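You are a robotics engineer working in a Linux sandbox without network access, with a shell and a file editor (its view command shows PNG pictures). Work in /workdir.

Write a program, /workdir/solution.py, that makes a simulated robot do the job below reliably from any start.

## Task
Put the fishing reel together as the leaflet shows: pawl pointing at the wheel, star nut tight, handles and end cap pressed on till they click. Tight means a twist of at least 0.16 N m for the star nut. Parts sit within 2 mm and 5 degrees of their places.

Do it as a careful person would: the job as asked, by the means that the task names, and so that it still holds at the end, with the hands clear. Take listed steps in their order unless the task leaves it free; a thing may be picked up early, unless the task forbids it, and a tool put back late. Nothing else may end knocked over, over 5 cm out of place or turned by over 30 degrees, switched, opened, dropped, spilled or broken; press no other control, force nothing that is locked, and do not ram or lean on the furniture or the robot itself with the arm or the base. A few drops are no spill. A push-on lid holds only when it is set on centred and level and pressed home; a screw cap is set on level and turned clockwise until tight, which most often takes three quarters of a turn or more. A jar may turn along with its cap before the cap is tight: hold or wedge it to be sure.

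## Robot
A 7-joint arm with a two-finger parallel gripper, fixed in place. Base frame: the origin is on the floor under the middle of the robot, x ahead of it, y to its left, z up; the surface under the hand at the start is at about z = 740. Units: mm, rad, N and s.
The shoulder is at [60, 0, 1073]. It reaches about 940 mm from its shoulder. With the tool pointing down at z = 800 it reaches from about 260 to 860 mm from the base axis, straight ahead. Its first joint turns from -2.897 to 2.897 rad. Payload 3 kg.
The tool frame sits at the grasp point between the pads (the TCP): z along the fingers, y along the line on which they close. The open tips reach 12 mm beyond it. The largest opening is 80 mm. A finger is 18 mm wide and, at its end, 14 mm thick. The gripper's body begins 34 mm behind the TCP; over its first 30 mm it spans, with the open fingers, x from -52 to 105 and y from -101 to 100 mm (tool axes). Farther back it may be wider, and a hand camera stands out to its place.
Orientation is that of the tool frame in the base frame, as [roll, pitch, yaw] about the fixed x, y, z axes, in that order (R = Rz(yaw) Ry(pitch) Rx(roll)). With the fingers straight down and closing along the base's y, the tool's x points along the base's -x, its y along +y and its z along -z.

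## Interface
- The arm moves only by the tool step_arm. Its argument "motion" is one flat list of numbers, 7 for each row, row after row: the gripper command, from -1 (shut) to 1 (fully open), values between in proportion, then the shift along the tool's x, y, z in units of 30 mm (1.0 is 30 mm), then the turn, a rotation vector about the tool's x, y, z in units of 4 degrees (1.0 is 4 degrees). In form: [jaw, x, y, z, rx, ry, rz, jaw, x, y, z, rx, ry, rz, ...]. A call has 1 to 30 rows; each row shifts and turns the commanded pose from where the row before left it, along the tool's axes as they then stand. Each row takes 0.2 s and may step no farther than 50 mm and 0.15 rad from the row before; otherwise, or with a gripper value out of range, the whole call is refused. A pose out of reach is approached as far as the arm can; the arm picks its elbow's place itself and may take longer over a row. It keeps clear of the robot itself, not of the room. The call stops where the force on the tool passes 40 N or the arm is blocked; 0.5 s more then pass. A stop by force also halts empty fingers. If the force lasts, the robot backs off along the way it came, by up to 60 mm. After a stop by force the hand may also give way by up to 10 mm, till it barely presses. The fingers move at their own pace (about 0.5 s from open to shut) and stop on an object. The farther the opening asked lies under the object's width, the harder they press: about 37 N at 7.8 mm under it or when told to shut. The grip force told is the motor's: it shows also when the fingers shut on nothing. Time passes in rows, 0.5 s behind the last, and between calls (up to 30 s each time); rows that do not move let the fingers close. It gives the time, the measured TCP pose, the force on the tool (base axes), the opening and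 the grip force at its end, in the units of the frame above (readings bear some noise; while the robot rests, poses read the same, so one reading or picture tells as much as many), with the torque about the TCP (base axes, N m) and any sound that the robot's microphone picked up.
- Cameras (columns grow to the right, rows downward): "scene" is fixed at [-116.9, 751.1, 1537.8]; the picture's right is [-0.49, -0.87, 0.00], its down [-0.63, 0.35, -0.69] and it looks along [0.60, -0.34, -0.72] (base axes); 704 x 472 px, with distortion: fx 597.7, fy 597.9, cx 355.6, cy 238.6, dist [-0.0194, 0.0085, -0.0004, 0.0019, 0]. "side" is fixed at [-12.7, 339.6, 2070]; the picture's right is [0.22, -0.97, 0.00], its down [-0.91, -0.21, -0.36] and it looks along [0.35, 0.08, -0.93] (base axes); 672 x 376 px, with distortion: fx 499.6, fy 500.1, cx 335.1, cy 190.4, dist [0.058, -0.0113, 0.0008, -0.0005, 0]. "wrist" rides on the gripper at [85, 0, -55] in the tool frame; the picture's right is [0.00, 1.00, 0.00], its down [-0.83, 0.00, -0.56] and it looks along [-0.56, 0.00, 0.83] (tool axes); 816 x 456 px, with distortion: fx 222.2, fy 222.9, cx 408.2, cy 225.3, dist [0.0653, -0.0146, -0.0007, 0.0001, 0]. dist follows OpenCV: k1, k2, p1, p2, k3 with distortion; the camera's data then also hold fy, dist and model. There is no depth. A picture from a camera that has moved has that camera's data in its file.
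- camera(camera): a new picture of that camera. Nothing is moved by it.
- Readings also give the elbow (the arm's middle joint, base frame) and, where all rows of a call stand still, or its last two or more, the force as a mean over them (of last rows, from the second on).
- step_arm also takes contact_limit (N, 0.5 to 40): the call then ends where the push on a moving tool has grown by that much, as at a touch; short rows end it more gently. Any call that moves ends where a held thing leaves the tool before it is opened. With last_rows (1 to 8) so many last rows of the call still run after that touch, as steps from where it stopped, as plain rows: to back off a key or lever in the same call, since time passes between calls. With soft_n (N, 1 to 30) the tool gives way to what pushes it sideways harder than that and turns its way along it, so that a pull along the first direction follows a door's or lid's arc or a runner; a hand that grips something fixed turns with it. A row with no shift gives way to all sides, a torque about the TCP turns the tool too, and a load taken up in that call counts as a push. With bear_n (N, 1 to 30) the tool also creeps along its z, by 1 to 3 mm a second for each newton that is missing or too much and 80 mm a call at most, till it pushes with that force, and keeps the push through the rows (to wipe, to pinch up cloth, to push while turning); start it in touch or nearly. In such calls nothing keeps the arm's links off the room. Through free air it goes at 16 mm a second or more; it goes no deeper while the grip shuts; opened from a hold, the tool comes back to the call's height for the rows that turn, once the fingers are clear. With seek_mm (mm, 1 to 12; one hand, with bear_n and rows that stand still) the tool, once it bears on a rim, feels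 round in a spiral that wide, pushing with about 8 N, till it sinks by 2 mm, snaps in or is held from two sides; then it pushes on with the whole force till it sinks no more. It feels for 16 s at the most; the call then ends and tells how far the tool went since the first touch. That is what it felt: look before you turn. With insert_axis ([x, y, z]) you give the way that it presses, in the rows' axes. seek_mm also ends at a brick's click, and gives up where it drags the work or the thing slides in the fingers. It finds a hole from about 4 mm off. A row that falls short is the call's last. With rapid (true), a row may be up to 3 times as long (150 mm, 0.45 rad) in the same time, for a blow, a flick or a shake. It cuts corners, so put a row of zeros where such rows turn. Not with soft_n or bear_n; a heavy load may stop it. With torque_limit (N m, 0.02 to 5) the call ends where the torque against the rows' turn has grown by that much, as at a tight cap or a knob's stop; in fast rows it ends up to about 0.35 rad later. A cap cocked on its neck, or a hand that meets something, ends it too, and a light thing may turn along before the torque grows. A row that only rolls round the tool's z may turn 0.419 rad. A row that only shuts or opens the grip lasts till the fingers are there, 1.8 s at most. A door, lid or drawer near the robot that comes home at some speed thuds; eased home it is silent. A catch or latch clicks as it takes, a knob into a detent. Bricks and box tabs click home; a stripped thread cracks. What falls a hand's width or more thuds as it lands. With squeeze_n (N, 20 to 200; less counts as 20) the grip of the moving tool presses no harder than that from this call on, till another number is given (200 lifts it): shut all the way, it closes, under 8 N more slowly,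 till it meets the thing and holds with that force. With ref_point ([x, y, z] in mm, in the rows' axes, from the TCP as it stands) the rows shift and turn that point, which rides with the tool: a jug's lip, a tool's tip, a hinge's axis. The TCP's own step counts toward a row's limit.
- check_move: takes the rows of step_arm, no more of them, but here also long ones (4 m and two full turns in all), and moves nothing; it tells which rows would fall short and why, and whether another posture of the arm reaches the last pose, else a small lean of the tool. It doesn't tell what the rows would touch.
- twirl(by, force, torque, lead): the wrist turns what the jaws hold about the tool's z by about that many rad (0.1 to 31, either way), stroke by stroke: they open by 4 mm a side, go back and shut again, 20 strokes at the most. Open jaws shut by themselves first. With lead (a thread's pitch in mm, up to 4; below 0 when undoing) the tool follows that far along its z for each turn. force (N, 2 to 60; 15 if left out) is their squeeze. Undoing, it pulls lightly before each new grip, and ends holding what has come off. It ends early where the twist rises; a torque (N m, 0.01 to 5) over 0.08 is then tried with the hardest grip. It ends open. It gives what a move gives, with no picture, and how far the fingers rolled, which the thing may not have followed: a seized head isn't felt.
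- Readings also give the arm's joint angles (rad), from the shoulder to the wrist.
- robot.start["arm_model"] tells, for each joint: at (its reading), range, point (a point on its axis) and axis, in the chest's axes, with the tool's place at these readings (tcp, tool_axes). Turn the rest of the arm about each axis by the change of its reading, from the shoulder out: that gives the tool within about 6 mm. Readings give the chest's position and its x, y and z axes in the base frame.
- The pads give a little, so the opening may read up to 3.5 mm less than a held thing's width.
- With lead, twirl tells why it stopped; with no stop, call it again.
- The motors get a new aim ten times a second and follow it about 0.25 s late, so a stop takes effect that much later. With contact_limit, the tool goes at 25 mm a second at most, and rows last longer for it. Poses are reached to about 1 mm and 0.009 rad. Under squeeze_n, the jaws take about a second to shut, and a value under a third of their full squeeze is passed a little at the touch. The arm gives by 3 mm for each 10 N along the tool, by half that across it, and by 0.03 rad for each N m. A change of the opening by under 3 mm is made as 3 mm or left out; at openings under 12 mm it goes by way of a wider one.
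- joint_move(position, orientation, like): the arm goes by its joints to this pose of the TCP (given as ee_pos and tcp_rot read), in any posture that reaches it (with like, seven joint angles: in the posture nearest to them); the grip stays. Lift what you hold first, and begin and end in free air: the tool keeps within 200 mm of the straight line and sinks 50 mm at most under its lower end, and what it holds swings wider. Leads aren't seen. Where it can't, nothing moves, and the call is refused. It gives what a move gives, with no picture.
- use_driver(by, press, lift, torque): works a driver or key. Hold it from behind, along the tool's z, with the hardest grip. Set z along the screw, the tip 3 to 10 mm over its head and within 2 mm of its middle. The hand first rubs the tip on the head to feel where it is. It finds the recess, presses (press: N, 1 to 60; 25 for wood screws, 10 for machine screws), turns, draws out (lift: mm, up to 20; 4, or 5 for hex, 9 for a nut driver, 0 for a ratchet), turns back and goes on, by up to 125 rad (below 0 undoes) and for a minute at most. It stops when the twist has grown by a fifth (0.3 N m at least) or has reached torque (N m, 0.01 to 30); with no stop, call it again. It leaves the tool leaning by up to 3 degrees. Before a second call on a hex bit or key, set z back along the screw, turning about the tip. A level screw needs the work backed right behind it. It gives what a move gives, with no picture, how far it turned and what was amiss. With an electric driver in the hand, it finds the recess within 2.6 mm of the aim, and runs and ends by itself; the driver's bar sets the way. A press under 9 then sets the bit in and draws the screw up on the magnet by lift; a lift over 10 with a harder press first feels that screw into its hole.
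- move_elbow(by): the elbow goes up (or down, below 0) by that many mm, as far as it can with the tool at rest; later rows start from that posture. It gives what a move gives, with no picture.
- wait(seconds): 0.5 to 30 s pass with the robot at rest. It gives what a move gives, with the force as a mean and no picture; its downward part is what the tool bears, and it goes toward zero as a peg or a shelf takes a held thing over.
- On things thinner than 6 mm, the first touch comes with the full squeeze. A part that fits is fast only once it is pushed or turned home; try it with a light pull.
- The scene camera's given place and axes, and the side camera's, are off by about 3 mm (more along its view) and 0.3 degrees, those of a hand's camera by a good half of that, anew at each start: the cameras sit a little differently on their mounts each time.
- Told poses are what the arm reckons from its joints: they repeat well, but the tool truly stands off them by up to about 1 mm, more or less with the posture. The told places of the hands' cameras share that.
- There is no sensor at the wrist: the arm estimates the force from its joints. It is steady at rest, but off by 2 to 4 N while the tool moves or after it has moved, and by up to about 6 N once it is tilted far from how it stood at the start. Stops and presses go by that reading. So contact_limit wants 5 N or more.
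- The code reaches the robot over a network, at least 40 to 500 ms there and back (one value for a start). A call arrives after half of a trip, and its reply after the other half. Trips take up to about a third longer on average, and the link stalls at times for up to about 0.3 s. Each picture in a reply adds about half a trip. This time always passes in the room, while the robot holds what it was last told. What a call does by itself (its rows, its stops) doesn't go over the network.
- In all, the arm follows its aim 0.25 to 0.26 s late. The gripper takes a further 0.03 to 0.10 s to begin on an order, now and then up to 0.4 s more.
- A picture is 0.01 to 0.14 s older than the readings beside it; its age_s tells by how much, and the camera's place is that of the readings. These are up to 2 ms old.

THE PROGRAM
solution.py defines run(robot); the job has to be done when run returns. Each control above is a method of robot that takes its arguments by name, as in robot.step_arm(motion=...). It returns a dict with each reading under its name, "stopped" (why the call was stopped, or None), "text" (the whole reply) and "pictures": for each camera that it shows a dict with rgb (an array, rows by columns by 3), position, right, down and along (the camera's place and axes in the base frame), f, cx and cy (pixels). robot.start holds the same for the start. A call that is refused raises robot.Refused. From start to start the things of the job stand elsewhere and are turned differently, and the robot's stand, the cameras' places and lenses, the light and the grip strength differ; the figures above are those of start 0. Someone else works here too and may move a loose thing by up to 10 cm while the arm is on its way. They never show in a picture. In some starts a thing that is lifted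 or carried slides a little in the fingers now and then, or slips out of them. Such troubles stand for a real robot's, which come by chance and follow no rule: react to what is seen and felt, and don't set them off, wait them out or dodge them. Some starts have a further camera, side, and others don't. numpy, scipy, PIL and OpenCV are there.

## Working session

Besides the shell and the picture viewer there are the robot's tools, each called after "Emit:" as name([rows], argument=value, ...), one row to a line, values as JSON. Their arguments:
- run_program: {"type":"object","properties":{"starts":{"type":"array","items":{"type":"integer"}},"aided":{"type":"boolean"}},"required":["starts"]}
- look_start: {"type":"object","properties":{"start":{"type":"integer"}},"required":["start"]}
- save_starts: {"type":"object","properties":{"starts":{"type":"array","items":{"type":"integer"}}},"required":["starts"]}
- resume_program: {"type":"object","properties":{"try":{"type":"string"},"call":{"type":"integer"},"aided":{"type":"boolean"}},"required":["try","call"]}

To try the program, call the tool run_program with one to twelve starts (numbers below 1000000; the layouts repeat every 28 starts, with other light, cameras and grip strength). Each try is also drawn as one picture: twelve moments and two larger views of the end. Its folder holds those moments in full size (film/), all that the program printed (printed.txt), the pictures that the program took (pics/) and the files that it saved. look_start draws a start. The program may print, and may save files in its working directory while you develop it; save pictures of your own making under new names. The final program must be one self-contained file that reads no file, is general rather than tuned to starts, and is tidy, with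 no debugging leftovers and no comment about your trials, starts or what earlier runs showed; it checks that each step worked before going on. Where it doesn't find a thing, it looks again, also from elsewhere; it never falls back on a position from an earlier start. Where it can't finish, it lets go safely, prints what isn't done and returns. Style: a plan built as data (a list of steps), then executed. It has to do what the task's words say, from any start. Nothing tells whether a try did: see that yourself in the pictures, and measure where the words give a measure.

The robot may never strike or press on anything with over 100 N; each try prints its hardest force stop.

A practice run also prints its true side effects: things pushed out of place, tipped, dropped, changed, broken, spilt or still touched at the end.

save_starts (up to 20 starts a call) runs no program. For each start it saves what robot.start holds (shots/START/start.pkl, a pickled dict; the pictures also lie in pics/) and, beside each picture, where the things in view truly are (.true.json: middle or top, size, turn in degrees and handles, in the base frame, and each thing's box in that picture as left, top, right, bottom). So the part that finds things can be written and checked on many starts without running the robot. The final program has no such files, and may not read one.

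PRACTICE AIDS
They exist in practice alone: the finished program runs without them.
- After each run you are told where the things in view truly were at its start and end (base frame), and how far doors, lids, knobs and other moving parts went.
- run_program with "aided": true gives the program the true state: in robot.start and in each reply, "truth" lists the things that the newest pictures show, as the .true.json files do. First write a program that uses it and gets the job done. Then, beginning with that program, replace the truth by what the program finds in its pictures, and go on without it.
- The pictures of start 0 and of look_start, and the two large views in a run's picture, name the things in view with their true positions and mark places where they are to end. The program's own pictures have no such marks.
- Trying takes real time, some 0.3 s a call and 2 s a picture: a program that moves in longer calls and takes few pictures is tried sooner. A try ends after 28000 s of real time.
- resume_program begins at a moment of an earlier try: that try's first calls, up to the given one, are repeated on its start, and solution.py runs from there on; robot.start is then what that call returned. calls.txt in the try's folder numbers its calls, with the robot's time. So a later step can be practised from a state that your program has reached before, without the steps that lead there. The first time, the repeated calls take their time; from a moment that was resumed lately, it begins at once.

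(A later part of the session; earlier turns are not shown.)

```bash
cd /workdir && cat src/f_moves.py
```

```text
# ---------------------------------------------------------------- planning moves

HOVER = 55.0        # the height over a grasp from which the part is measured
ASTRIDE = 15.0      # the opening with which the fingertips pass down the spindle
PALM_ROOM = 31.0    # how far the grasp point may go below the spindle's top


class Planner:
    """Chooses poses and ways for the hand that are in reach and clear of the things.
    failed: the poses that came to nothing since a part was last taken; those like them are shunned."""

    def __init__(self, arm, bench):
        self.arm, self.bench, self.failed = arm, bench, []

    def route(self, goal):
        """Up, across at the lowest clear height, and down; where that is out of reach, across below the higher end.
        In a wide turn the tool stands upright, since in line with the forearm it may turn the wrist over.
        None if there is no such way."""
        arm, start, cloud = self.arm, self.arm.pose, self.bench.cloud()
        lower, higher = sorted((start[2], goal[2]))
        for height in (*np.arange(higher, TABLE_TOP + 420, 20), *np.arange(lower, higher, 20)[::-1]):
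            first, last = lifted(start, height - start[2]), lifted(goal, height - goal[2])
            for detour in (0, 120):
                via = (first + last) / 2 - np.r_[detour * towards_yaw(heading(first + last)), 0, 0]
                via[4] -= np.clip(abs(goal[3] - start[3]) / 2 - 5, 0, max(via[4], 0))
                path = [first, *between(first, via, 18, 7), *between(via, last, 18, 7)]
                if all(arm.stretch(pose) < arm.FULL_STRETCH + 8
                       and self.bench.clearance(pose, arm.opening, cloud, arm.load) > 12 for pose in path):
                    return [first, first, via, last, last, goal]
        return None

    def travel(self, goal):
        route = self.route(goal)
        if route is None:
            raise Setback('there is no clear way')
        self.failed.append(goal)
        self.drive(route)
        self.failed.pop()

    def drive(self, route):
        """Follows a route. Close to things, the hand leaves and arrives at a creep."""
        arm, bench, corners = self.arm, self.bench, [self.arm.pose, *route]

        def leeway(end, corner):
            close = bench.base and bench.clearance(end, arm.opening, bench.cloud(), arm.load) < 25
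            return min(corner[2] - end[2], 30) if close and corner[2] > end[2] + 1 else 0
        rise, fall = leeway(*corners[:2]), leeway(corners[-1], corners[-2])
        if rise:
            arm.creep(rise)
        arm.follow([*route[:-1], lifted(route[-1], fall)])
        if fall:
            arm.creep(-fall)

    def strain(self, pose):
        """The cost of an arm that is nearly stretched out or much folded."""
        stretch = self.arm.stretch(pose)
        return np.inf if stretch > self.arm.FULL_STRETCH else max(0, stretch - 645) / 15 + max(0, 440 - stretch) / 25

    def effort(self, pose):
        change = np.abs(pose - self.arm.pose)
        distrust = 4 * sum(np.abs(np.delete(pose - failed, 2)).max() < 20 for failed in self.failed)
        return self.strain(pose) + abs(pose[3] - heading(pose)) / 90 + change[3] / 120 + change[4] / 40 + distrust

    def choose(self, options, rate):
        """The best pose in reach, or None.
        options: (cost, pose); rate gives a pose's further cost and its last form."""
        rated = []
        for cost, pose in sorted(((cost + self.effort(pose), pose) for cost, pose in options),
                                 key=lambda option: option[0]):
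            if cost == np.inf or (len(rated) > 20 and cost > min(total for total, _ in rated) + 2):
                break
            further, pose = rate(pose)
            if further < np.inf:
                rated.append((cost + further, pose))
        for _, pose in sorted(rated, key=lambda option: option[0])[:12]:
            route = self.route(lifted(pose, HOVER))
            if route and self.arm.can_follow([*route, pose]):
                return pose
        return None

    @staticmethod
    def tightness(gap):
        return max(0, 12 - gap) / 2.5 if gap > 1.5 else np.inf

    def roomiest(self, options, opening, cloud, floor):
        def rate(pose):
            return self.tightness(self.bench.clearance(pose, opening, cloud, floor=floor)), pose
        return self.choose(options, rate)

    def grasp(self, kind, thing, for_mounting):
        """The tool's pose for taking a part: so that it can be mounted, or else just so that it can be shifted."""
        bench, axis, lean = self.bench, thing.pose[:3, 2], lean_of(thing.pose)
        spot, opening = apply(thing.pose, UP * kind.hold), kind.width + PLAY
        on_head = lean > 172
        if kind.is_on_edge(thing) or (on_head and for_mounting):
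            return None
        if lean > 8 and not on_head:
            yaws = heading(axis) + np.array([0, 180])
        else:
            yaws = thing.yaw + np.arange(0, 360, kind.grip_period if for_mounting else min(kind.grip_period, 180))
        options = []
        for yaw in self.arm.yaws_at(spot, yaws):
            along = lean * np.cos(np.radians(yaw - heading(axis)))
            least, best, most = kind.tilts if for_mounting else (along - 44, along + 28 * on_head, along + 32)
            options += [(abs(tilt - best) / 10, np.r_[spot, yaw, tilt - along])
                        for tilt in {best, *np.arange(most, least - 1, -4)} if -50 < tilt - along < 40]
        others, cloud = bench.things(thing), bench.cloud(thing)
        tip = level(lattice(-11, 11, kind.width / 2 - 2, opening / 2 + 16, 2.75).reshape(-1, 2), 12)
        core = apply(thing.pose, np.outer(np.arange(0.125, kind.height, 0.25), UP))

        def rate(pose):
            tips = apply(tool_frame(pose), np.r_[tip, tip * [1, -1, 1]])
            rise = max(0, np.max(ground_height(tips[:, :2], others) + 1.5 - tips[:, 2]))
            pose = lifted(pose, rise)
            gripped = apply(np.linalg.inv(tool_frame(pose)), core)
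            overlap = 0.25 * np.sum((np.abs(gripped[:, 0]) < 9) & (gripped[:, 2] < 12 + 1.5 * (rise > 1.5)))
            if overlap < (2.75 if self.failed else 1.75):
                return np.inf, pose
            gap = bench.clearance(pose, opening, cloud, floor=kind.middle(thing)[2] + 2)
            hidden = bench.hides(lifted(pose, HOVER), core[-1])
            return rise / 3 + max(0, 6 - overlap) / 1.5 + 3 * hidden + self.tightness(gap), pose
        return self.choose(options, rate)

    def pinch(self, kind, thing):
        """The tool's pose for taking a hemmed-in part across whatever the fingers can get at; None if there is none."""
        cloud, foot = self.bench.cloud(thing), np.r_[kind.middle(thing)[:2], thing.heights[0] + 2]
        options = [(abs(tilt) / 14 + abs(aside) / 3,
                    np.r_[foot + aside * towards_yaw(yaw) + UP * (12 + abs(tilt) / 13), yaw, tilt])
                   for yaw in self.arm.yaws_at(foot, range(0, 360, 15))
                   for tilt in range(-42, 29, 14) for aside in (-5, 0, 5)]

        def rate(pose):
            closing = towards_yaw(pose[3] + 90)
            across = (apply(thing.pose, thing.shape.skin) - pose[:3]) @ closing
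            pose = pose + np.r_[closing * (across.min() + across.max()) / 2, 0, 0]
            opening = self.span(thing, pose) + PLAY
            gap = self.bench.clearance(pose, opening, cloud, floor=foot[2]) if opening < 80 else 0
            return opening / 4 + self.tightness(gap), pose
        return self.choose(options, rate)

    @staticmethod
    def span(thing, pose):
        """How wide a thing is along the line on which the fingers close; infinite where they would meet a slope."""
        points, (bottom, top) = apply(thing.pose, thing.shape.skin), thing.heights
        across = points @ towards_yaw(pose[3] + 90)
        steep = np.ptp(across[points[:, 2] > min(bottom + 4.5, (bottom + top) / 2)]) > np.ptp(across) - 2
        return np.ptp(across) if steep else np.inf

    def upright_tilt(self):
        axis = self.arm.load.pose[:3, 2]
        return heading([-axis[2], -axis[0]])

    def holding_at(self, foot, yaw):
        """The tool's pose that holds the load upright with its foot at a spot."""
        return tool_pose(self.arm.load.place, foot, yaw, self.upright_tilt())

    def load_yaw(self):
        """The upright load's yaw less the tool's."""
        return heading((tool_frame(self.holding_at(np.zeros(3), 0)) @ self.arm.load.pose)[:, 0])

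    def lowest(self, step, pose):
        """A pose over the step's post, raised to where the palm keeps off the spindle's top."""
        return lifted(pose, max(0, self.bench.post(step)[2] - PALM_ROOM - pose[2])) if step.post == 'spindle' else pose

    def mounting(self, step):
        """The tool's pose at the end of setting the load on its post."""
        bench, cloud, seat = self.bench, self.bench.cloud(), self.bench.seat(step)
        yaws = np.arange(0, 360, 10)
        if step.facing is not None:
            yaws = bench.base.yaw + step.facing - self.load_yaw() + np.arange(0, 360, step.part.period)
        options = [(0, self.lowest(step, self.holding_at(seat, yaw))) for yaw in self.arm.yaws_at(seat, yaws)]
        return self.roomiest(options, step.part.width + PLAY, cloud, seat[2] + 6)

    def tips_at(self, spot, tilts):
        """The ways of putting the fingertips' lowest edge on a spot."""
        return [(abs(tilt) / 8, tool_pose([9 * np.sign(tilt), 0, 12], spot, yaw, tilt))
                for tilt in tilts for yaw in self.arm.yaws_at(spot, np.arange(0, 360, 10))]

    def pressing(self, step, height):
        """The tool's pose with the fingertips at this height on the axis of the step's post."""
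        options = self.tips_at(np.r_[self.bench.post(step)[:2], height], (0, 28, -47))
        return self.roomiest(options, self.arm.opening, self.bench.cloud(step), height + 0.5)

    def viewing(self, spot):
        """A pose of the tool from which a spot is seen from close by; from another side, if it is over it already."""
        arm, bench, cloud = self.arm, self.bench, self.bench.cloud()
        over_it = np.linalg.norm((arm.place - spot)[:2]) < 5
        options = [(height / 40 + abs(tilt) / 15 + 4 * (over_it and abs(yaw - arm.pose[3]) < 45),
                    np.r_[spot + UP * height, yaw, tilt])
                   for height in (45, 75, 110, 150) for tilt in (0, -25, 25)
                   for yaw in arm.yaws_at(spot, np.arange(0, 360, 30))]

        def rate(pose):
            hidden = bench.hides(pose, spot + 5 * towards_yaw(pose[3] + 180))
            return 8 * hidden + self.tightness(bench.clearance(pose, arm.opening, cloud, arm.load) - 8), pose
        return self.choose(options, rate)

    def dragging(self, kind, thing):
        """The shut fingertips' pose on top of a hemmed-in part, and the way along which it is drawn into the open."""
        bench, cloud = self.bench, self.bench.cloud(thing)
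        top = np.r_[kind.middle(thing)[:2], thing.heights[1]]
        beside = cloud[cloud[:, 2] > thing.heights[0] + 3]
        least = min(2, kind.shape.gap(thing.pose, beside) - 0.5)
        ways = np.array([length * towards_yaw(yaw) for yaw in range(0, 360, 15) for length in (30, 60) if all(
            kind.shape.gap(frame(gone * towards_yaw(yaw)) @ thing.pose, beside) > least
            for gone in range(5, length + 1, 5))])
        for way in ways[np.argsort(-bench.room(top + ways, thing))][:6] if len(ways) else ():
            swept = np.concatenate([cloud - way * share for share in (0, 0.33, 0.67, 1)])
            pose = self.roomiest(self.tips_at(top, range(-35, 22, 7)), 0, swept, top[2] - 1)
            if pose is not None and self.arm.stretch(pose + np.r_[way, 0, 0]) < self.arm.FULL_STRETCH:
                return pose, way
        return None

    def tipping(self, kind, thing):
        """The tool's poses for taking a part that stands on its side by its faces, and for setting it on the
        rack's edge so far out that it tips flat."""
        arm, bench, cloud = self.arm, self.bench, self.bench.cloud(thing)
        bottom, top = thing.heights
        spot = np.r_[kind.middle(thing)[:2], top + 6]
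        options = [(abs(tilt) / 10 + rise, np.r_[spot + UP * rise, yaw, tilt])
                   for tilt in (0, -20, 20) for rise in (0, 2)
                   for yaw in arm.yaws_at(spot, heading(thing.pose[:3, 2]) + np.array([90, 270]))]
        grasp = self.roomiest(options, kind.height + PLAY, cloud, bottom + 2)
        if grasp is None:
            return None
        edges = [(x, y, RACK_TOP + grasp[2] - bottom) for x in (-32.5, 32.5) for y in (-68, -25, 25, 68)]
        options = [(0, np.r_[edge, yaw, grasp[4]]) for edge in apply(bench.rack.pose, edges)
                   for yaw in arm.yaws_at(edge, bench.rack.yaw + np.array([90, 270]))]
        brink = self.roomiest(options, kind.height + 2 * PLAY, cloud, TABLE_TOP + RACK_TOP + 1)
        return None if brink is None else (grasp, brink)

    def parking(self):
        """The tool's pose that lays the load on a free spot, turned so that it is easy to take again."""
        arm, bench, kind, cloud = self.arm, self.bench, self.arm.kind, self.bench.cloud()
        tilt = self.upright_tilt()
        on_side = kind.can_lie and abs(tilt) > 40
        tilt = np.clip(tilt - 90 * np.sign(tilt) * on_side, -45, 30)
        tool = tool_frame([0, 0, 0, 0, tilt])
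        laid = tool @ arm.load.pose
        depth = -min(apply(laid, kind.shape.skin)[:, 2].min(),
                     apply(tool, hand_shape(round(arm.width)).skin)[:, 2].min())
        pointing = heading(laid[:, 2] if on_side else laid[:, 0])

        def rate(pose):
            again = pose
            if on_side or kind is PAWL:
                again = np.r_[pose[:3], pose[3] + pointing, -35 if on_side else kind.tilts[1]]
            if len(arm.yaws_at(pose, [again[3] - 10, again[3] + 10])) < 2:
                return np.inf, pose
            gap = min(bench.clearance(each, kind.width + PLAY, cloud, floor=TABLE_TOP + 1) for each in (pose, again))
            gap = kind.shape.gap(tool_frame(pose) @ arm.load.pose, cloud, gap)
            return self.tightness(gap) + 2 * self.strain(again), pose
        spots = bench.free_spots(arm.place)[:30:2]
        return self.choose([(rank / 4, np.r_[spot + UP * depth, yaw, tilt]) for rank, spot in enumerate(spots)
                            for yaw in arm.yaws_at(spot, range(0, 360, 30))], rate)
```

```bash
cd /workdir && cat src/d_arm.py
```

```text
# ---------------------------------------------------------------- the arm

LIGHT_TOUCH, SNAG, FIRM_PUSH = 6.0, 18.0, 34.0
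GENTLE_SQUEEZE, FULL_SQUEEZE = 20.0, 200.0
PLAY = 11.0         # how much wider than a part the fingers open
GIVE = 0.1          # mm for each newton: somewhat less than the arm bends sideways


def between(start, goal, stride, turn):
    """Tool poses in even steps from start, which is left out, to goal."""
    change = goal - start
    count = int(max(np.linalg.norm(change[:3]) / stride, np.abs(change[3:]).max() / turn)) + 1
    return [start + change * step / count for step in range(1, count + 1)]


def lifted(pose, by):
    return pose + [0, 0, by, 0, 0]


def tool_pose(point, spot, yaw, tilt):
    """The tool's pose that brings a point, given in the tool's axes, to a spot in the room."""
    return np.r_[spot - apply(tool_frame([0, 0, 0, yaw, tilt]), point), yaw, tilt]


class Arm:
    """Moves the tool, always from its measured pose. load is the held thing, in the tool's axes;
    gripped is the opening at which the fingers last came to rest."""
    YAW_RANGE = (-108, 198)
    FULL_STRETCH = 700.0

    def __init__(self, robot):
        self.robot, self.reading = robot, robot.start
        self.shoulder = np.add(robot.start['chest position'], robot.start['arm_model']['point'][0])
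        self.opening, self.gripped, self.load, self.snapped = 80.0, 80.0, None, False

    @property
    def place(self):
        return np.array(self.reading['ee_pos'], float)

    @property
    def tool(self):
        tool = frame(self.place)
        tool[:3, :3] = Rotation.from_euler('xyz', self.reading['tcp_rot']).as_matrix()
        return tool

    @property
    def pose(self):
        """The yaw counts whole turns, as the last joint does."""
        tool = self.tool
        rough_yaw = heading(self.place) - np.degrees(self.reading['joint angles'][6])
        yaw = rough_yaw + wrap(heading(tool[:3, 1]) - 90 - rough_yaw)
        return np.r_[self.place, yaw, heading([-tool[2, 2], tool[:3, 2] @ towards_yaw(yaw)])]

    @property
    def width(self):
        return self.reading['gripper_width']

    @property
    def force(self):
        return np.array(self.reading.get('mean force', self.reading['contact_force']), float)

    @property
    def held(self):
        return Thing(self.load.shape, self.tool @ self.load.pose)

    @property
    def kind(self):
        return next(kind for kind in PARTS if kind.shape is self.load.shape)

    @property
    def is_wound_up(self):
        """Whether the shoulder or the wrist has turned over, so that joints near their stops."""
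        first, _, third, _, fifth, sixth, _ = np.degrees(self.reading['joint angles'])
        return max(abs(first - heading(self.place)), abs(third), abs(fifth) * (sixth < 0)) > 95

    def stretch(self, pose):
        """How far the wrist is from the shoulder in this pose."""
        tool = tool_frame(pose)
        hand = apply(tool, [0, 0, -207]) - self.shoulder
        return np.hypot(hand @ tool[:3, 2], np.linalg.norm(np.cross(hand, tool[:3, 2])) - 88)

    def yaws_at(self, spot, yaws):
        """Those of the yaws, give or take whole turns, that the last joint allows over a spot."""
        least, most = heading(spot) + np.array(self.YAW_RANGE)
        return [yaw for yaw in least + (np.asarray(yaws) - least) % 360 if yaw <= most]

    def rows(self, frames, stride=45.0, turn=8.0):
        rows, last = [], self.tool
        for goal in frames:
            shift = goal[:3, 3] - last[:3, 3]
            spin = Rotation.from_matrix(last[:3, :3].T @ goal[:3, :3]).as_rotvec()
            count = int(max(np.linalg.norm(shift) / stride, np.degrees(np.linalg.norm(spin)) / turn)) + 1
            for done in np.arange(count) / count:
                axes = last[:3, :3] @ Rotation.from_rotvec(spin * done).as_matrix()
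                rows.append([self.opening / 40 - 1, *(shift @ axes / count / 30), *(np.degrees(spin) / count / 4)])
            last = goal
        return rows

    def frames(self, poses):
        corners = [self.pose, *poses]
        return [tool_frame(pose) for start, goal in zip(corners, poses) for pose in between(start, goal, 1000, 31)]

    def take_in(self, reading):
        """Notes a reply; tells whether the call ran to its end."""
        self.reading = reading
        self.snapped |= any(line.startswith('heard') and ('snap' in line or 'click' in line)
                            for line in reading['text'].splitlines())
        if self.load and (self.width < 0.75 * self.gripped - 1 or 'left the tool' in (reading['stopped'] or '')):
            self.lose('slipped out of the fingers')
        return not reading['stopped'] and 'out of reach' not in reading['text']

    def lose(self, how):
        """Gives up the load. The fingers open, lest they hold something fixed."""
        slip = Slip(self.kind, self.held.place, how)
        self.grip(self.gripped + PLAY)
        raise slip

    def send(self, rows, **options):
        try:
            return all(self.take_in(self.robot.step_arm(motion=np.ravel(rows[at:at + 30]).tolist(), **options))
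                       for at in range(0, len(rows), 30))
        except self.robot.Refused as refusal:
            raise Setback(f'a move was refused: {refusal}') from refusal

    def can_follow(self, poses):
        rows = self.rows(self.frames(poses), 1000, 45)
        motion = np.ravel(rows).tolist()
        return len(rows) <= 30 and 'every row is in reach' in self.robot.check_move(motion=motion)['text']

    def follow(self, poses, stride=45.0):
        if not self.send(self.rows(self.frames(poses), stride)):
            raise Setback('the arm was stopped on its way')

    def shift(self, by, stride=20.0, **options):
        return self.send(self.rows([frame(by) @ self.tool], stride), **options)

    def creep(self, rise):
        """Goes slowly up or down among things, and no farther where it snags; a load that is held down is let go.
        The first stop may be no more than the easing of a push."""
        height = self.place[2] + rise
        for _ in range(2):
            self.shift((height - self.place[2]) * UP, stride=5, contact_limit=SNAG)
            if not self.reading['stopped']:
                return
        if self.load and rise > 0:
            self.lose('could not be lifted')
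        raise Setback('the hand is held back')

    def settle(self, pose, within=0.4):
        """Goes straight to a pose nearby, and takes up what the joints' friction leaves."""
        for _ in range(6):
            miss = pose - self.pose
            if np.hypot(*miss[:2]) < within and abs(miss[2]) < 0.8 and np.abs(miss[3:]).max() < 0.8:
                break
            self.follow([self.pose + miss * (1.0 if np.abs(miss).max() > 2 else 0.7)], stride=15)

    def push_on(self, push):
        """Presses down a little farther. It yields to the sideways part of the push so far, to keep that straight."""
        return self.shift(push * [GIVE, GIVE, 0] * (push[2] > LIGHT_TOUCH) - 2 * UP)

    def bear_down(self, rows, **options):
        self.send(rows, bear_n=LIGHT_TOUCH, insert_axis=(-UP @ self.tool[:3, :3]).tolist(), **options)

    def seek(self):
        """From a touch, feels round for a hole and sinks into it with a light push; tells whether it found one."""
        self.bear_down(self.rows([self.tool]) * 3, seek_mm=4)
        return 'sank' in (self.reading['stopped'] or '')

    def draw(self, way):
        """Moves sideways with a light push downward."""
        self.bear_down(self.rows([frame(way) @ self.tool], 3))

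    def grip(self, opening, squeeze=FULL_SQUEEZE):
        self.opening, self.load = min(opening, 80.0), None
        done = self.send(self.rows([self.tool]), squeeze_n=squeeze)
        self.gripped = self.width
        return done

    def shut(self):
        """Closes the fingers, gently at first; tells whether they did so without riding up on something."""
        height = self.place[2]
        return all(self.grip(0, squeeze) and self.place[2] < height + 2.5 for squeeze in (GENTLE_SQUEEZE, FULL_SQUEEZE))

    def unwind(self, pose):
        """Raises the elbow and, if there is a way, goes to a pose in a posture like the one that the arm began in.
        It needs free air all round."""
        like = [np.radians(heading(pose)), *self.robot.start['joint angles'][1:6], 0.0]
        orientation = Rotation.from_matrix(tool_frame(pose)[:3, :3]).as_euler('xyz')
        with contextlib.suppress(self.robot.Refused):
            self.take_in(self.robot.move_elbow(by=300))
            self.take_in(self.robot.joint_move(position=pose[:3].tolist(), orientation=orientation.tolist(), like=like))

    def twirl(self, **options):
        self.take_in(self.robot.twirl(**options))
        self.opening = self.width
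        return self.reading['stopped'] or ''

    def picture(self):
        return self.robot.camera(camera='wrist')['pictures']['wrist']
```

```bash
cd /workdir && cat src/a_head.py; cat dev/debug.py dev/resume.py dev/exp.py dev/sum.sh dev/lg.sh
```

```text
"""Puts the fishing reel together as its leaflet shows.

Every thing has a small solid model. The models serve to find and measure the things in the
pictures of the hand's camera, and to keep the hand clear of them. Lengths are in mm, angles in
degrees. A thing's pose is a 4 x 4 matrix; a pose of the tool is [x, y, z, yaw, tilt].
"""
import contextlib
import functools
import itertools
from dataclasses import dataclass

import cv2
import numpy as np
from scipy.ndimage import maximum_filter
from scipy.spatial import ConvexHull
from scipy.spatial.transform import Rotation

UP = np.array([0.0, 0.0, 1.0])


class Setback(Exception):
    """An attempt went wrong; the step can be tried again."""


class Slip(Setback):
    """A part has left the hand near a place."""

    def __init__(self, kind, place, how):
        super().__init__(f'the {kind.name} {how}')
        self.kind, self.place = kind, place


# ---------------------------------------------------------------- geometry

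def frame(place=(0, 0, 0), yaw=0.0, pitch=0.0):
    pose = np.eye(4)
    pose[:3, :3] = Rotation.from_euler('ZY', [yaw, pitch], degrees=True).as_matrix()
    pose[:3, 3] = place
    return pose


def tool_frame(pose):
    """Fingers down and the camera on the -x side at yaw 0; a tilt above 0 lowers the camera."""
    return frame(pose[:3], pose[3], -pose[4]) @ np.diag([-1.0, 1.0, -1.0, 1.0])


def apply(pose, points):
    return np.asarray(points, float) @ pose[:3, :3].T + pose[:3, 3]


def heading(vector):
    return np.degrees(np.arctan2(vector[1], vector[0]))


def towards_yaw(yaw):
    return np.array([np.cos(np.radians(yaw)), np.sin(np.radians(yaw)), 0.0])


def lean_of(pose):
    return np.degrees(np.arccos(np.clip(pose[2, 2], -1, 1)))


def wrap(angle, period=360.0):
    return (angle + period / 2) % period - period / 2


def unit(vectors):
    return vectors / (np.linalg.norm(vectors, axis=-1, keepdims=True) + 1e-9)


def circle(radius, count=20, at=(0, 0)):
    turn = np.arange(count) * 2 * np.pi / count
    return np.c_[np.cos(turn), np.sin(turn)] * radius + at


def rectangle(x0, x1, y0, y1):
    return np.array([[x0, y0], [x1, y0], [x1, y1], [x0, y1]], float)


def level(outline, z):
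    return np.c_[outline, np.full(len(outline), float(z))]


def lattice(x0, x1, y0, y1, step):
    xs, ys = (np.linspace(a, b, int(round((b - a) / step)) + 1) for a, b in ((x0, x1), (y0, y1)))
    return np.stack(np.meshgrid(xs, ys, indexing='ij'), -1)


class Shape:
    """Convex solids, the edges that show in a picture, and points of known colour.
    mouth: the radius of a blind hole in its foot, which shows dark."""

    def __init__(self, spacing=1.2, mouth=0.0):
        self.spacing, self.mouth = spacing, mouth
        self.solids, self.drums, self.paints = [], [], []
        self.points, self.tangents, self.skin = np.zeros((3, 0, 3))

    def line(self, start, end):
        start, end = np.asarray(start, float), np.asarray(end, float)
        count = max(1, int(round(np.linalg.norm(end - start) / self.spacing)))
        points = start + np.outer((np.arange(count) + 0.5) / count, end - start)
        self.points = np.r_[self.points, points]
        self.tangents = np.r_[self.tangents, np.tile(unit(end - start), (count, 1))]
        return self

    def loop(self, corners):
        for start, end in zip(corners, np.roll(corners, -1, 0)):
            self.line(start, end)
        return self

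    def rings(self, z, *radii, at=(0, 0)):
        for radius in radii:
            spokes = level(circle(1, max(10, int(2 * np.pi * radius / self.spacing))), 0)
            self.points = np.r_[self.points, spokes * radius + [*at, z]]
            self.tangents = np.r_[self.tangents, np.cross(UP, spokes)]
        return self

    def solid(self, corners):
        corners = np.asarray(corners, float)
        planes = np.unique(ConvexHull(corners).equations.round(4), axis=0)
        middle = corners.mean(0)
        self.solids.append((planes, middle, np.linalg.norm(corners - middle, axis=1).max()))
        low, high = corners.min(0), corners.max(0)
        grid = np.stack(np.meshgrid(*(np.linspace(a, b, 2 * int((b - a) / 20) + 3) for a, b in zip(low, high))), -1)
        grid = grid.reshape(-1, 3)
        depth = (grid @ planes[:, :3].T + planes[:, 3]).max(1)
        self.skin = np.r_[self.skin, corners, grid[(depth < 0.1) & (depth > -7)]]
        return self

    def block(self, outline, bottom, top):
        return self.solid(np.r_[level(outline, bottom), level(outline, top)])

    def drum(self, radius, bottom, top, at=(0, 0), top_radius=None, outlined=True):
        count, top_radius = 32 if radius > 40 else 16, top_radius or radius
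        if outlined:
            self.drums.append((np.array([*at, bottom], float), radius,
                               (top_radius - radius) / (top - bottom), top - bottom))
        return self.solid(np.r_[level(circle(radius, count, at), bottom), level(circle(top_radius, count, at), top)])

    def paint(self, colour, inside, outside=()):
        """The colour shows at the points inside, and not at those outside."""
        self.paints.append((colour, np.asarray(inside, float), np.asarray(outside, float).reshape(-1, 2)))
        return self

    def edges(self, pose, eye):
        """Edge points and their directions in the room, with the outlines of the drums seen from eye."""
        points, tangents = [self.points], [self.tangents]
        local_eye = apply(np.linalg.inv(pose), eye)
        for foot, radius, flare, height in self.drums:
            towards = (local_eye - foot) * [1, 1, 0]
            cosine = (radius + flare * (local_eye - foot)[2]) / (np.linalg.norm(towards) + 1e-9)
            if abs(cosine) < 0.9:
                heights = np.arange(self.spacing / 2, height, self.spacing)
                for side in (-1, 1):
                    spoke = cosine * unit(towards) + side * np.sqrt(1 - cosine ** 2) * np.cross(UP, unit(towards))
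                    points.append(foot + radius * spoke + np.outer(heights, UP + flare * spoke))
                    tangents.append(np.tile(unit(UP + flare * spoke), (len(heights), 1)))
        return apply(pose, np.concatenate(points)), np.concatenate(tangents) @ pose[:3, :3].T

    def entry(self, pose, eye, points, shrink=0.4):
        """How far along each ray from eye (0) to a point (1) the shape begins; infinite where it is missed."""
        inverse = np.linalg.inv(pose)
        rays = (points - eye) @ inverse[:3, :3].T
        eye = apply(inverse, eye) + 0 * rays
        directions = unit(rays)
        first = np.full(len(rays), np.inf)
        for planes, middle, radius in self.solids:
            near = np.linalg.norm(np.cross(middle - eye, directions), axis=1) < radius
            rate = rays[near] @ planes[:, :3].T
            rate[np.abs(rate) < 1e-9] = 1e-9
            meet = -(eye[near] @ planes[:, :3].T + planes[:, 3] + shrink) / rate
            enter = np.where(rate < 0, meet, -np.inf).max(1, initial=0.0)
            leave = np.where(rate > 0, meet, np.inf).min(1, initial=np.inf)
            first[near] = np.minimum(first[near], np.where(enter < leave, enter, np.inf))
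        return first

    def gap(self, pose, points, most=40.0):
        """The distance from the shape to the nearest of the points, a little short at its corners."""
        local = apply(np.linalg.inv(pose), points)
        for planes, middle, radius in self.solids:
            near = local[((local - middle) ** 2).sum(1) < (radius + max(most, 0)) ** 2]
            if len(near):
                most = min(most, (near @ planes[:, :3].T + planes[:, 3]).max(1).min())
        return most


@dataclass(eq=False)
class Thing:
    shape: Shape
    pose: np.ndarray

    @property
    def place(self):
        return self.pose[:3, 3]

    @property
    def yaw(self):
        return heading(self.pose[:3, 0])

    @property
    def heights(self):
        """Of its lowest and its highest point."""
        heights = apply(self.pose, self.shape.skin)[:, 2]
        return heights.min(), heights.max()



# ======== development wrapper
import pickle, time, traceback
np.set_printoptions(precision=1, suppress=True, linewidth=200)
_run = run
REC = []
class Spy:
    def __init__(s, r): s.seen = []; s.r, s.start, s.Refused, s.truth, s.n, s.pics, s.clock = r, r.start, r.Refused, [], 0, 0, 0
    def __getattr__(s, name):
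        def call(**kw):
            out = getattr(s.r, name)(**kw); s.n += 1
            if name == 'camera':
                s.pics += 1; s.truth = out.get('truth') or []; s.seen += [t for t in s.truth if not any(t['centre'] == u['centre'] for u in s.seen)]
            if 'clock' in out: s.clock = out['clock']
            if name == 'check_move':
                if 'every row is in reach' not in out['text']: log('  check:', out['text'][:160].replace('\n', ' '))
            elif name != 'camera':
                heard = [l for l in out['text'].split('\n') if l.startswith('heard') or 'out of reach' in l]
                if out['stopped'] or heard or name == 'twirl' or np.linalg.norm(out['contact_force']) > 9:
                    log('  ', name[:5], np.array(out['ee_pos']), 'F', np.array(out['contact_force']), 'w', out['gripper_width'], (out['stopped'] or '').replace("the force on the tool changed by as much as was asked; the commanded pose now lies on the row's line, as far along as the tool got", 'TOUCH').split(';')[0][:110], heard or '', out.get('fingers rolled', ''))
            return out
        return call
def log(*a):
    with open('log.txt', 'a') as f: print(f'{SPY.n:3d} p{SPY.pics} {SPY.clock:.0f}s', *a, file=f)
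def versus(kind, thing):
    if thing is None: return 'None'
    key = kind.name.split()[-1]
    c = apply(thing.pose, [6.5 if kind is PAWL else 0, 0, {SPOOL: 47}.get(kind, kind.height) / 2])
    T = [t for t in SPY.truth if t['name'].endswith(key)]
    out = f'{c} lean {lean_of(thing.pose):.0f}'
    if T:
        t = min(T, key=lambda t: np.linalg.norm(t['centre'] - c))
        out += f" ERR {c - t['centre']} tilt {t['tilt']}"
        if lean_of(thing.pose) > 60: out += f" dyaw {wrap(heading(thing.pose[:3, 2]) - t['yaw'] - 180):.0f}"
        elif kind.period: out += f" dyaw {wrap(thing.yaw - t['yaw'] - 180, kind.period):.1f} yaw {wrap(t['yaw'] + 180 - JOB.bench.base.yaw, kind.period):.0f}"
    return out
def kind_of(thing): return next(k for k in PARTS if k.shape is thing.shape)
def state():
    b, a = JOB.bench, JOB.arm
    P = lambda t: None if t is None else t.pose.copy()
    return dict(pic=SPY.pics, call=SPY.n, base=P(b.base), rack=P(b.rack), leaflet=P(b.leaflet), outline=b.table_outline, loose={k.name: [P(t) for t in v] for k, v in b.loose.items()},
                mounted={PLAN.index(k): v for k, v in b.mounted.items()}, load=a.load and (kind_of(a.load).name, P(a.load)), reading={k: v for k, v in a.reading.items() if k != 'pictures'},
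                opening=a.opening, shift=JOB.eye.shift, tone=JOB.eye.table_tone, truth=SPY.truth, step=STEP[0], home=[PLAN.index(k) for k in b.home], fallen=[k.name for k in b.fallen], fits=JOB.eye.base_fits)
STEP = [None]
def hook(cls, name, after=None, before=None):
    old = getattr(cls, name)
    def new(self, *a, **k):
        if before: before(self, *a)
        out = old(self, *a, **k)
        if after: after(self, out, *a)
        return out
    setattr(cls, name, new)
def rec(tag, **k):
    REC.append(dict(tag=tag, **state(), **k)); pickle.dump(REC, open('rec.pkl', 'wb'))
FITS = []
_fit = fit
def fit(*a, **k):
    out = _fit(*a, **k); FITS.append(out[1]); return out
def _step(s, step): STEP[0] = PLAN.index(step); log('STEP', STEP[0], step); rec('step')
hook(Job, 'perform', before=_step)
hook(Eye, 'look', lambda s, out: rec('look'))
hook(Job, 'survey', lambda s, out: log('survey base', s.bench.base.place, round(s.bench.base.yaw, 1), 'leaflet', apply(np.linalg.inv(s.bench.base.pose), s.bench.leaflet.place), {k.name[-6:]: len(v) for k, v in s.bench.loose.items()}, 'cam', s.eye.shift))
hook(Eye, 'measure', lambda s, out, kind, *a: log('  measure', kind.name, len(a[1]), round(out[0], 2), versus(kind, out[1])))
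hook(Eye, 'measure_load', lambda s, out, v: log('  load', np.round(FITS[-2:], 2).tolist(), s.arm.load.place, versus(kind_of(s.arm.load), s.arm.held)), lambda s, v: log('  load prior', s.arm.load.place))
hook(Eye, 'refit_base', lambda s, out, *a: log('  base', s.bench.base.place, round(s.bench.base.yaw, 1)))
hook(Eye, 'refit_spool', lambda s, out, *a: log('  spool', np.round(FITS[-2:], 2), [float(round(heading(p[:, 0]), 1)) for k, p in s.bench.mounted.items() if k.part is SPOOL], [round(wrap(t['yaw'] - s.bench.base.yaw - 90, 180) + 90) for t in SPY.truth if t['name'].endswith('spool') and s.bench.spool_step]))
hook(Eye, 'inspect', lambda s, out, step, v: log('  inspect', round(FITS[-1], 2), out and round(out.place[2] - 740 - step.seat, 1), versus(step.part, out)))
for _n in ('grasp', 'mounting', 'pressing', 'parking', 'dragging', 'tipping', 'viewing', 'pinch'):
    hook(Planner, _n, lambda s, out, *a, _n=_n: log('  plan', _n, out, a[2:] if _n == 'grasp' else ''))
hook(Job, 'press', lambda s, out, *a: log('  pressed', round(out, 1)))
hook(Arm, 'seek', None, lambda s: log('  seek from', s.held.place - JOB.bench.post(PLAN[STEP[0]])))
hook(Arm, 'grip', None, lambda s, *w: s.load and (JOB.bench.spool_step or PLAN[STEP[0]].post not in HANDLE_PINS) and log('  release', s.held.place - JOB.bench.post(PLAN[STEP[0]])))
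hook(Job, 'take', lambda s, out, *a: log('  took w', s.arm.width))
hook(Job, 'sight', lambda s, out, kinds, *a: log('  sight', {k.name: [t.place.round().tolist() for t in s.bench.loose[k]] for k in kinds} if len(kinds) == 1 else {k.name[-6:]: [int(min([np.hypot(*(k.middle(t) - u['centre'])[:2]) for u in SPY.seen if u['name'].endswith(k.name[-3:])], default=-1)) for t in s.bench.loose[k]] for k in kinds}))
hook(Arm, 'unwind', lambda s, out, *a: log('  unwound', s.pose, s.reading['joint angles']), lambda s, *a: log('  unwind', s.pose, s.reading['joint angles']))
def _init(s, out, r):
    global JOB
    JOB = s
hook(Job, '__init__', _init)
_print = print
def print(*a, **k):
    if 'file' not in k: log('PRINT', *a)
    if 'file' in k or len(PRINTS) < 0 or a[0].startswith(('Not done', 'The reel')): _print(*a, **k)
    if 'file' not in k: PRINTS.append(a)
PRINTS = []
def run(robot):
    global SPY
    SPY = Spy(robot); t = time.time()
    try: _run(SPY)
    except Exception: _print(traceback.format_exc()[-900:])
    _print('clock', SPY.clock, 'real', round(time.time() - t), 'cpu', round(time.process_time()))
# usage: resume.py RUN PIC|sN experiment.py  -> writes solution.py with the job's state embedded; prints the call to resume at
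import sys,glob,pickle,base64,subprocess,zlib
run,at,exp=sys.argv[1:4]
R=pickle.load(open(glob.glob(f'/workdir/runs/{run}')[0]+'/rec.pkl','rb'))
r=[r for r in R if (r['tag']=='step' and r['step']==int(at[1:]) if at[0]=='s' else r['tag']=='look' and r['pic']==int(at))][0]
r=dict(r); r.pop('truth')
src=''.join(open(f).read() for f in sorted(glob.glob('/workdir/src/*.py')))+open('/workdir/dev/debug.py').read()
src+=f'''
import base64,zlib
STATE=pickle.loads(zlib.decompress(base64.b64decode({base64.b64encode(zlib.compress(pickle.dumps(r)))!r})))
def restore(robot):
    r=STATE; KN={{k.name:k for k in PARTS}}; st=dict(r['reading']); st.update(robot.start); st.setdefault('arm_model',dict(point=[[60,0,0]])); st.setdefault('chest position',[0,0,1073]); robot.start=st
    j=Job(robot); j.arm.reading=dict(st); st['joint angles']=[0.506, -0.342, 0.012, 2.32, 0.005, 1.162, 0.515]; b=j.bench; j.arm.opening=r['opening']; j.arm.load=r['load'] and Thing(KN[r['load'][0]].shape,r['load'][1])
    b.base,b.rack,b.leaflet=(Thing(k.shape,r[n]) for k,n in ((BASE,'base'),(RACK,'rack'),(LEAFLET,'leaflet')))
    b.table_outline=r['outline']; b.loose={{KN[n]:[Thing(KN[n].shape,p) for p in v] for n,v in r['loose'].items()}}; b.mounted={{PLAN[i]:p for i,p in r['mounted'].items()}}
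    j.eye.shift,j.eye.table_tone=r['shift'],r['tone']; STEP[0]=r['step']; b.home=[PLAN[i] for i in r.get('home',range(r['step'] or 0))]; b.fallen={{KN[n] for n in r.get('fallen',[])}}; j.eye.base_fits=r.get('fits',3)
    for k,v in r.get('extra',{{}}).items(): setattr(*(lambda o,a:(getattr(j,o),a))(*k.split('.')),v)
    return j
def _run(robot): experiment(restore(robot))
def tr(name):
    SPY.camera(camera='wrist'); return [(t['centre'],t['yaw'],t['tilt']) for t in SPY.truth if t['name'].endswith(name)]
'''+open(exp).read()
open('/workdir/solution.py','w').write(src); print('call',r['call'])
def experiment(j):
    arm, bench = j.arm, j.bench
    bench.seated(PLAN[10]); step = PLAN[9]
    def show(tag):
        d = arm.place - bench.base.place; t = towards_yaw(heading(d) + 90)
        log(tag, 'angle', round(wrap(heading(d) - bench.base.yaw - 90, 180), 2), 'r', round(np.hypot(*d[:2]), 1), 'Ft', round(arm.force @ t, 1), 'F', arm.force, 'w', arm.width)
    for trial in range(4):
        turn = j.measure_spool(); log('TURN', round(turn, 2))
        if trial == 3: break
        if trial == 1: turn = turn - 2
        arm.opening = step.part.width + PLAY
        spot = bench.seat(step) + UP * step.part.hold
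        options = [(0, np.r_[spot, yaw, 0]) for yaw in arm.yaws_at(spot, range(0, 360, 15))]
        grasp = j.planner.roomiest(options, arm.opening, bench.cloud(step), spot[2] - 12); log('grasp', grasp, 'base yaw', bench.base.yaw)
        j.planner.travel(lifted(grasp, 30)); arm.settle(grasp); show('settled')
        arm.shut(); show('shut')
        arc = [np.r_[apply(frame(bench.base.place, back), arm.place - bench.base.place), grasp[3:]] for back in np.linspace(0, -turn, int(abs(turn) / 4) + 2)[1:]]
        arm.follow(arc, stride=2); show('followed')
        arm.settle(arc[-1]); show('settled again')
        arm.grip(step.part.width + PLAY); show('open')
        arm.shift(UP * 45)
#!/bin/bash
# sum.sh RUN : drops, setbacks and force stops of each start
for d in /workdir/runs/$1_*; do echo "== ${d##*start} $(tail -1 $d/log.txt | cut -c1-70)"; grep -E "STEP|DROPPED|PRINT|passed its|unwind" $d/log.txt | sed 's/np.float64//; s/  */ /g' | awk '/ STEP /{if(o)print "  s" s, t0 "-" $3, o; s=$5;t0=$3;o="";next} /DROPPED/{sub(/.*DROPPED /,""); gsub(/\.[0-9]*/,""); sub(/\[[^\]]*\]/,""); o=o " DROP " $0 ";";next} /passed its/{o=o " FORCE;";next} /unwind/{o=o " UNWIND;"; next} /put together|Not done/{next} {sub(/.*: /,""); sub(/^the /,""); o=o " " substr($0,1,22) ";"} END{if(o)print "  s" s, t0 "-" $3, o}' | cut -c1-${W:-200}; done
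#!/bin/bash
# lg.sh RUN FROMSTEP TOSTEP
awk -v a="$2" -v b="$3" '/ STEP /{s=$5} (s>=a && s<=b) || (a<0 && s==""){print}' /workdir/runs/$1/log.txt | grep -v "${4:-load prior\|took}" | sed 's/stopped in row//; s/step_ //; s/np.float64//; s/  */ /g; s/it sank and bears again, or is held from two sides/SANK/' | cut -c1-${W:-140}
```

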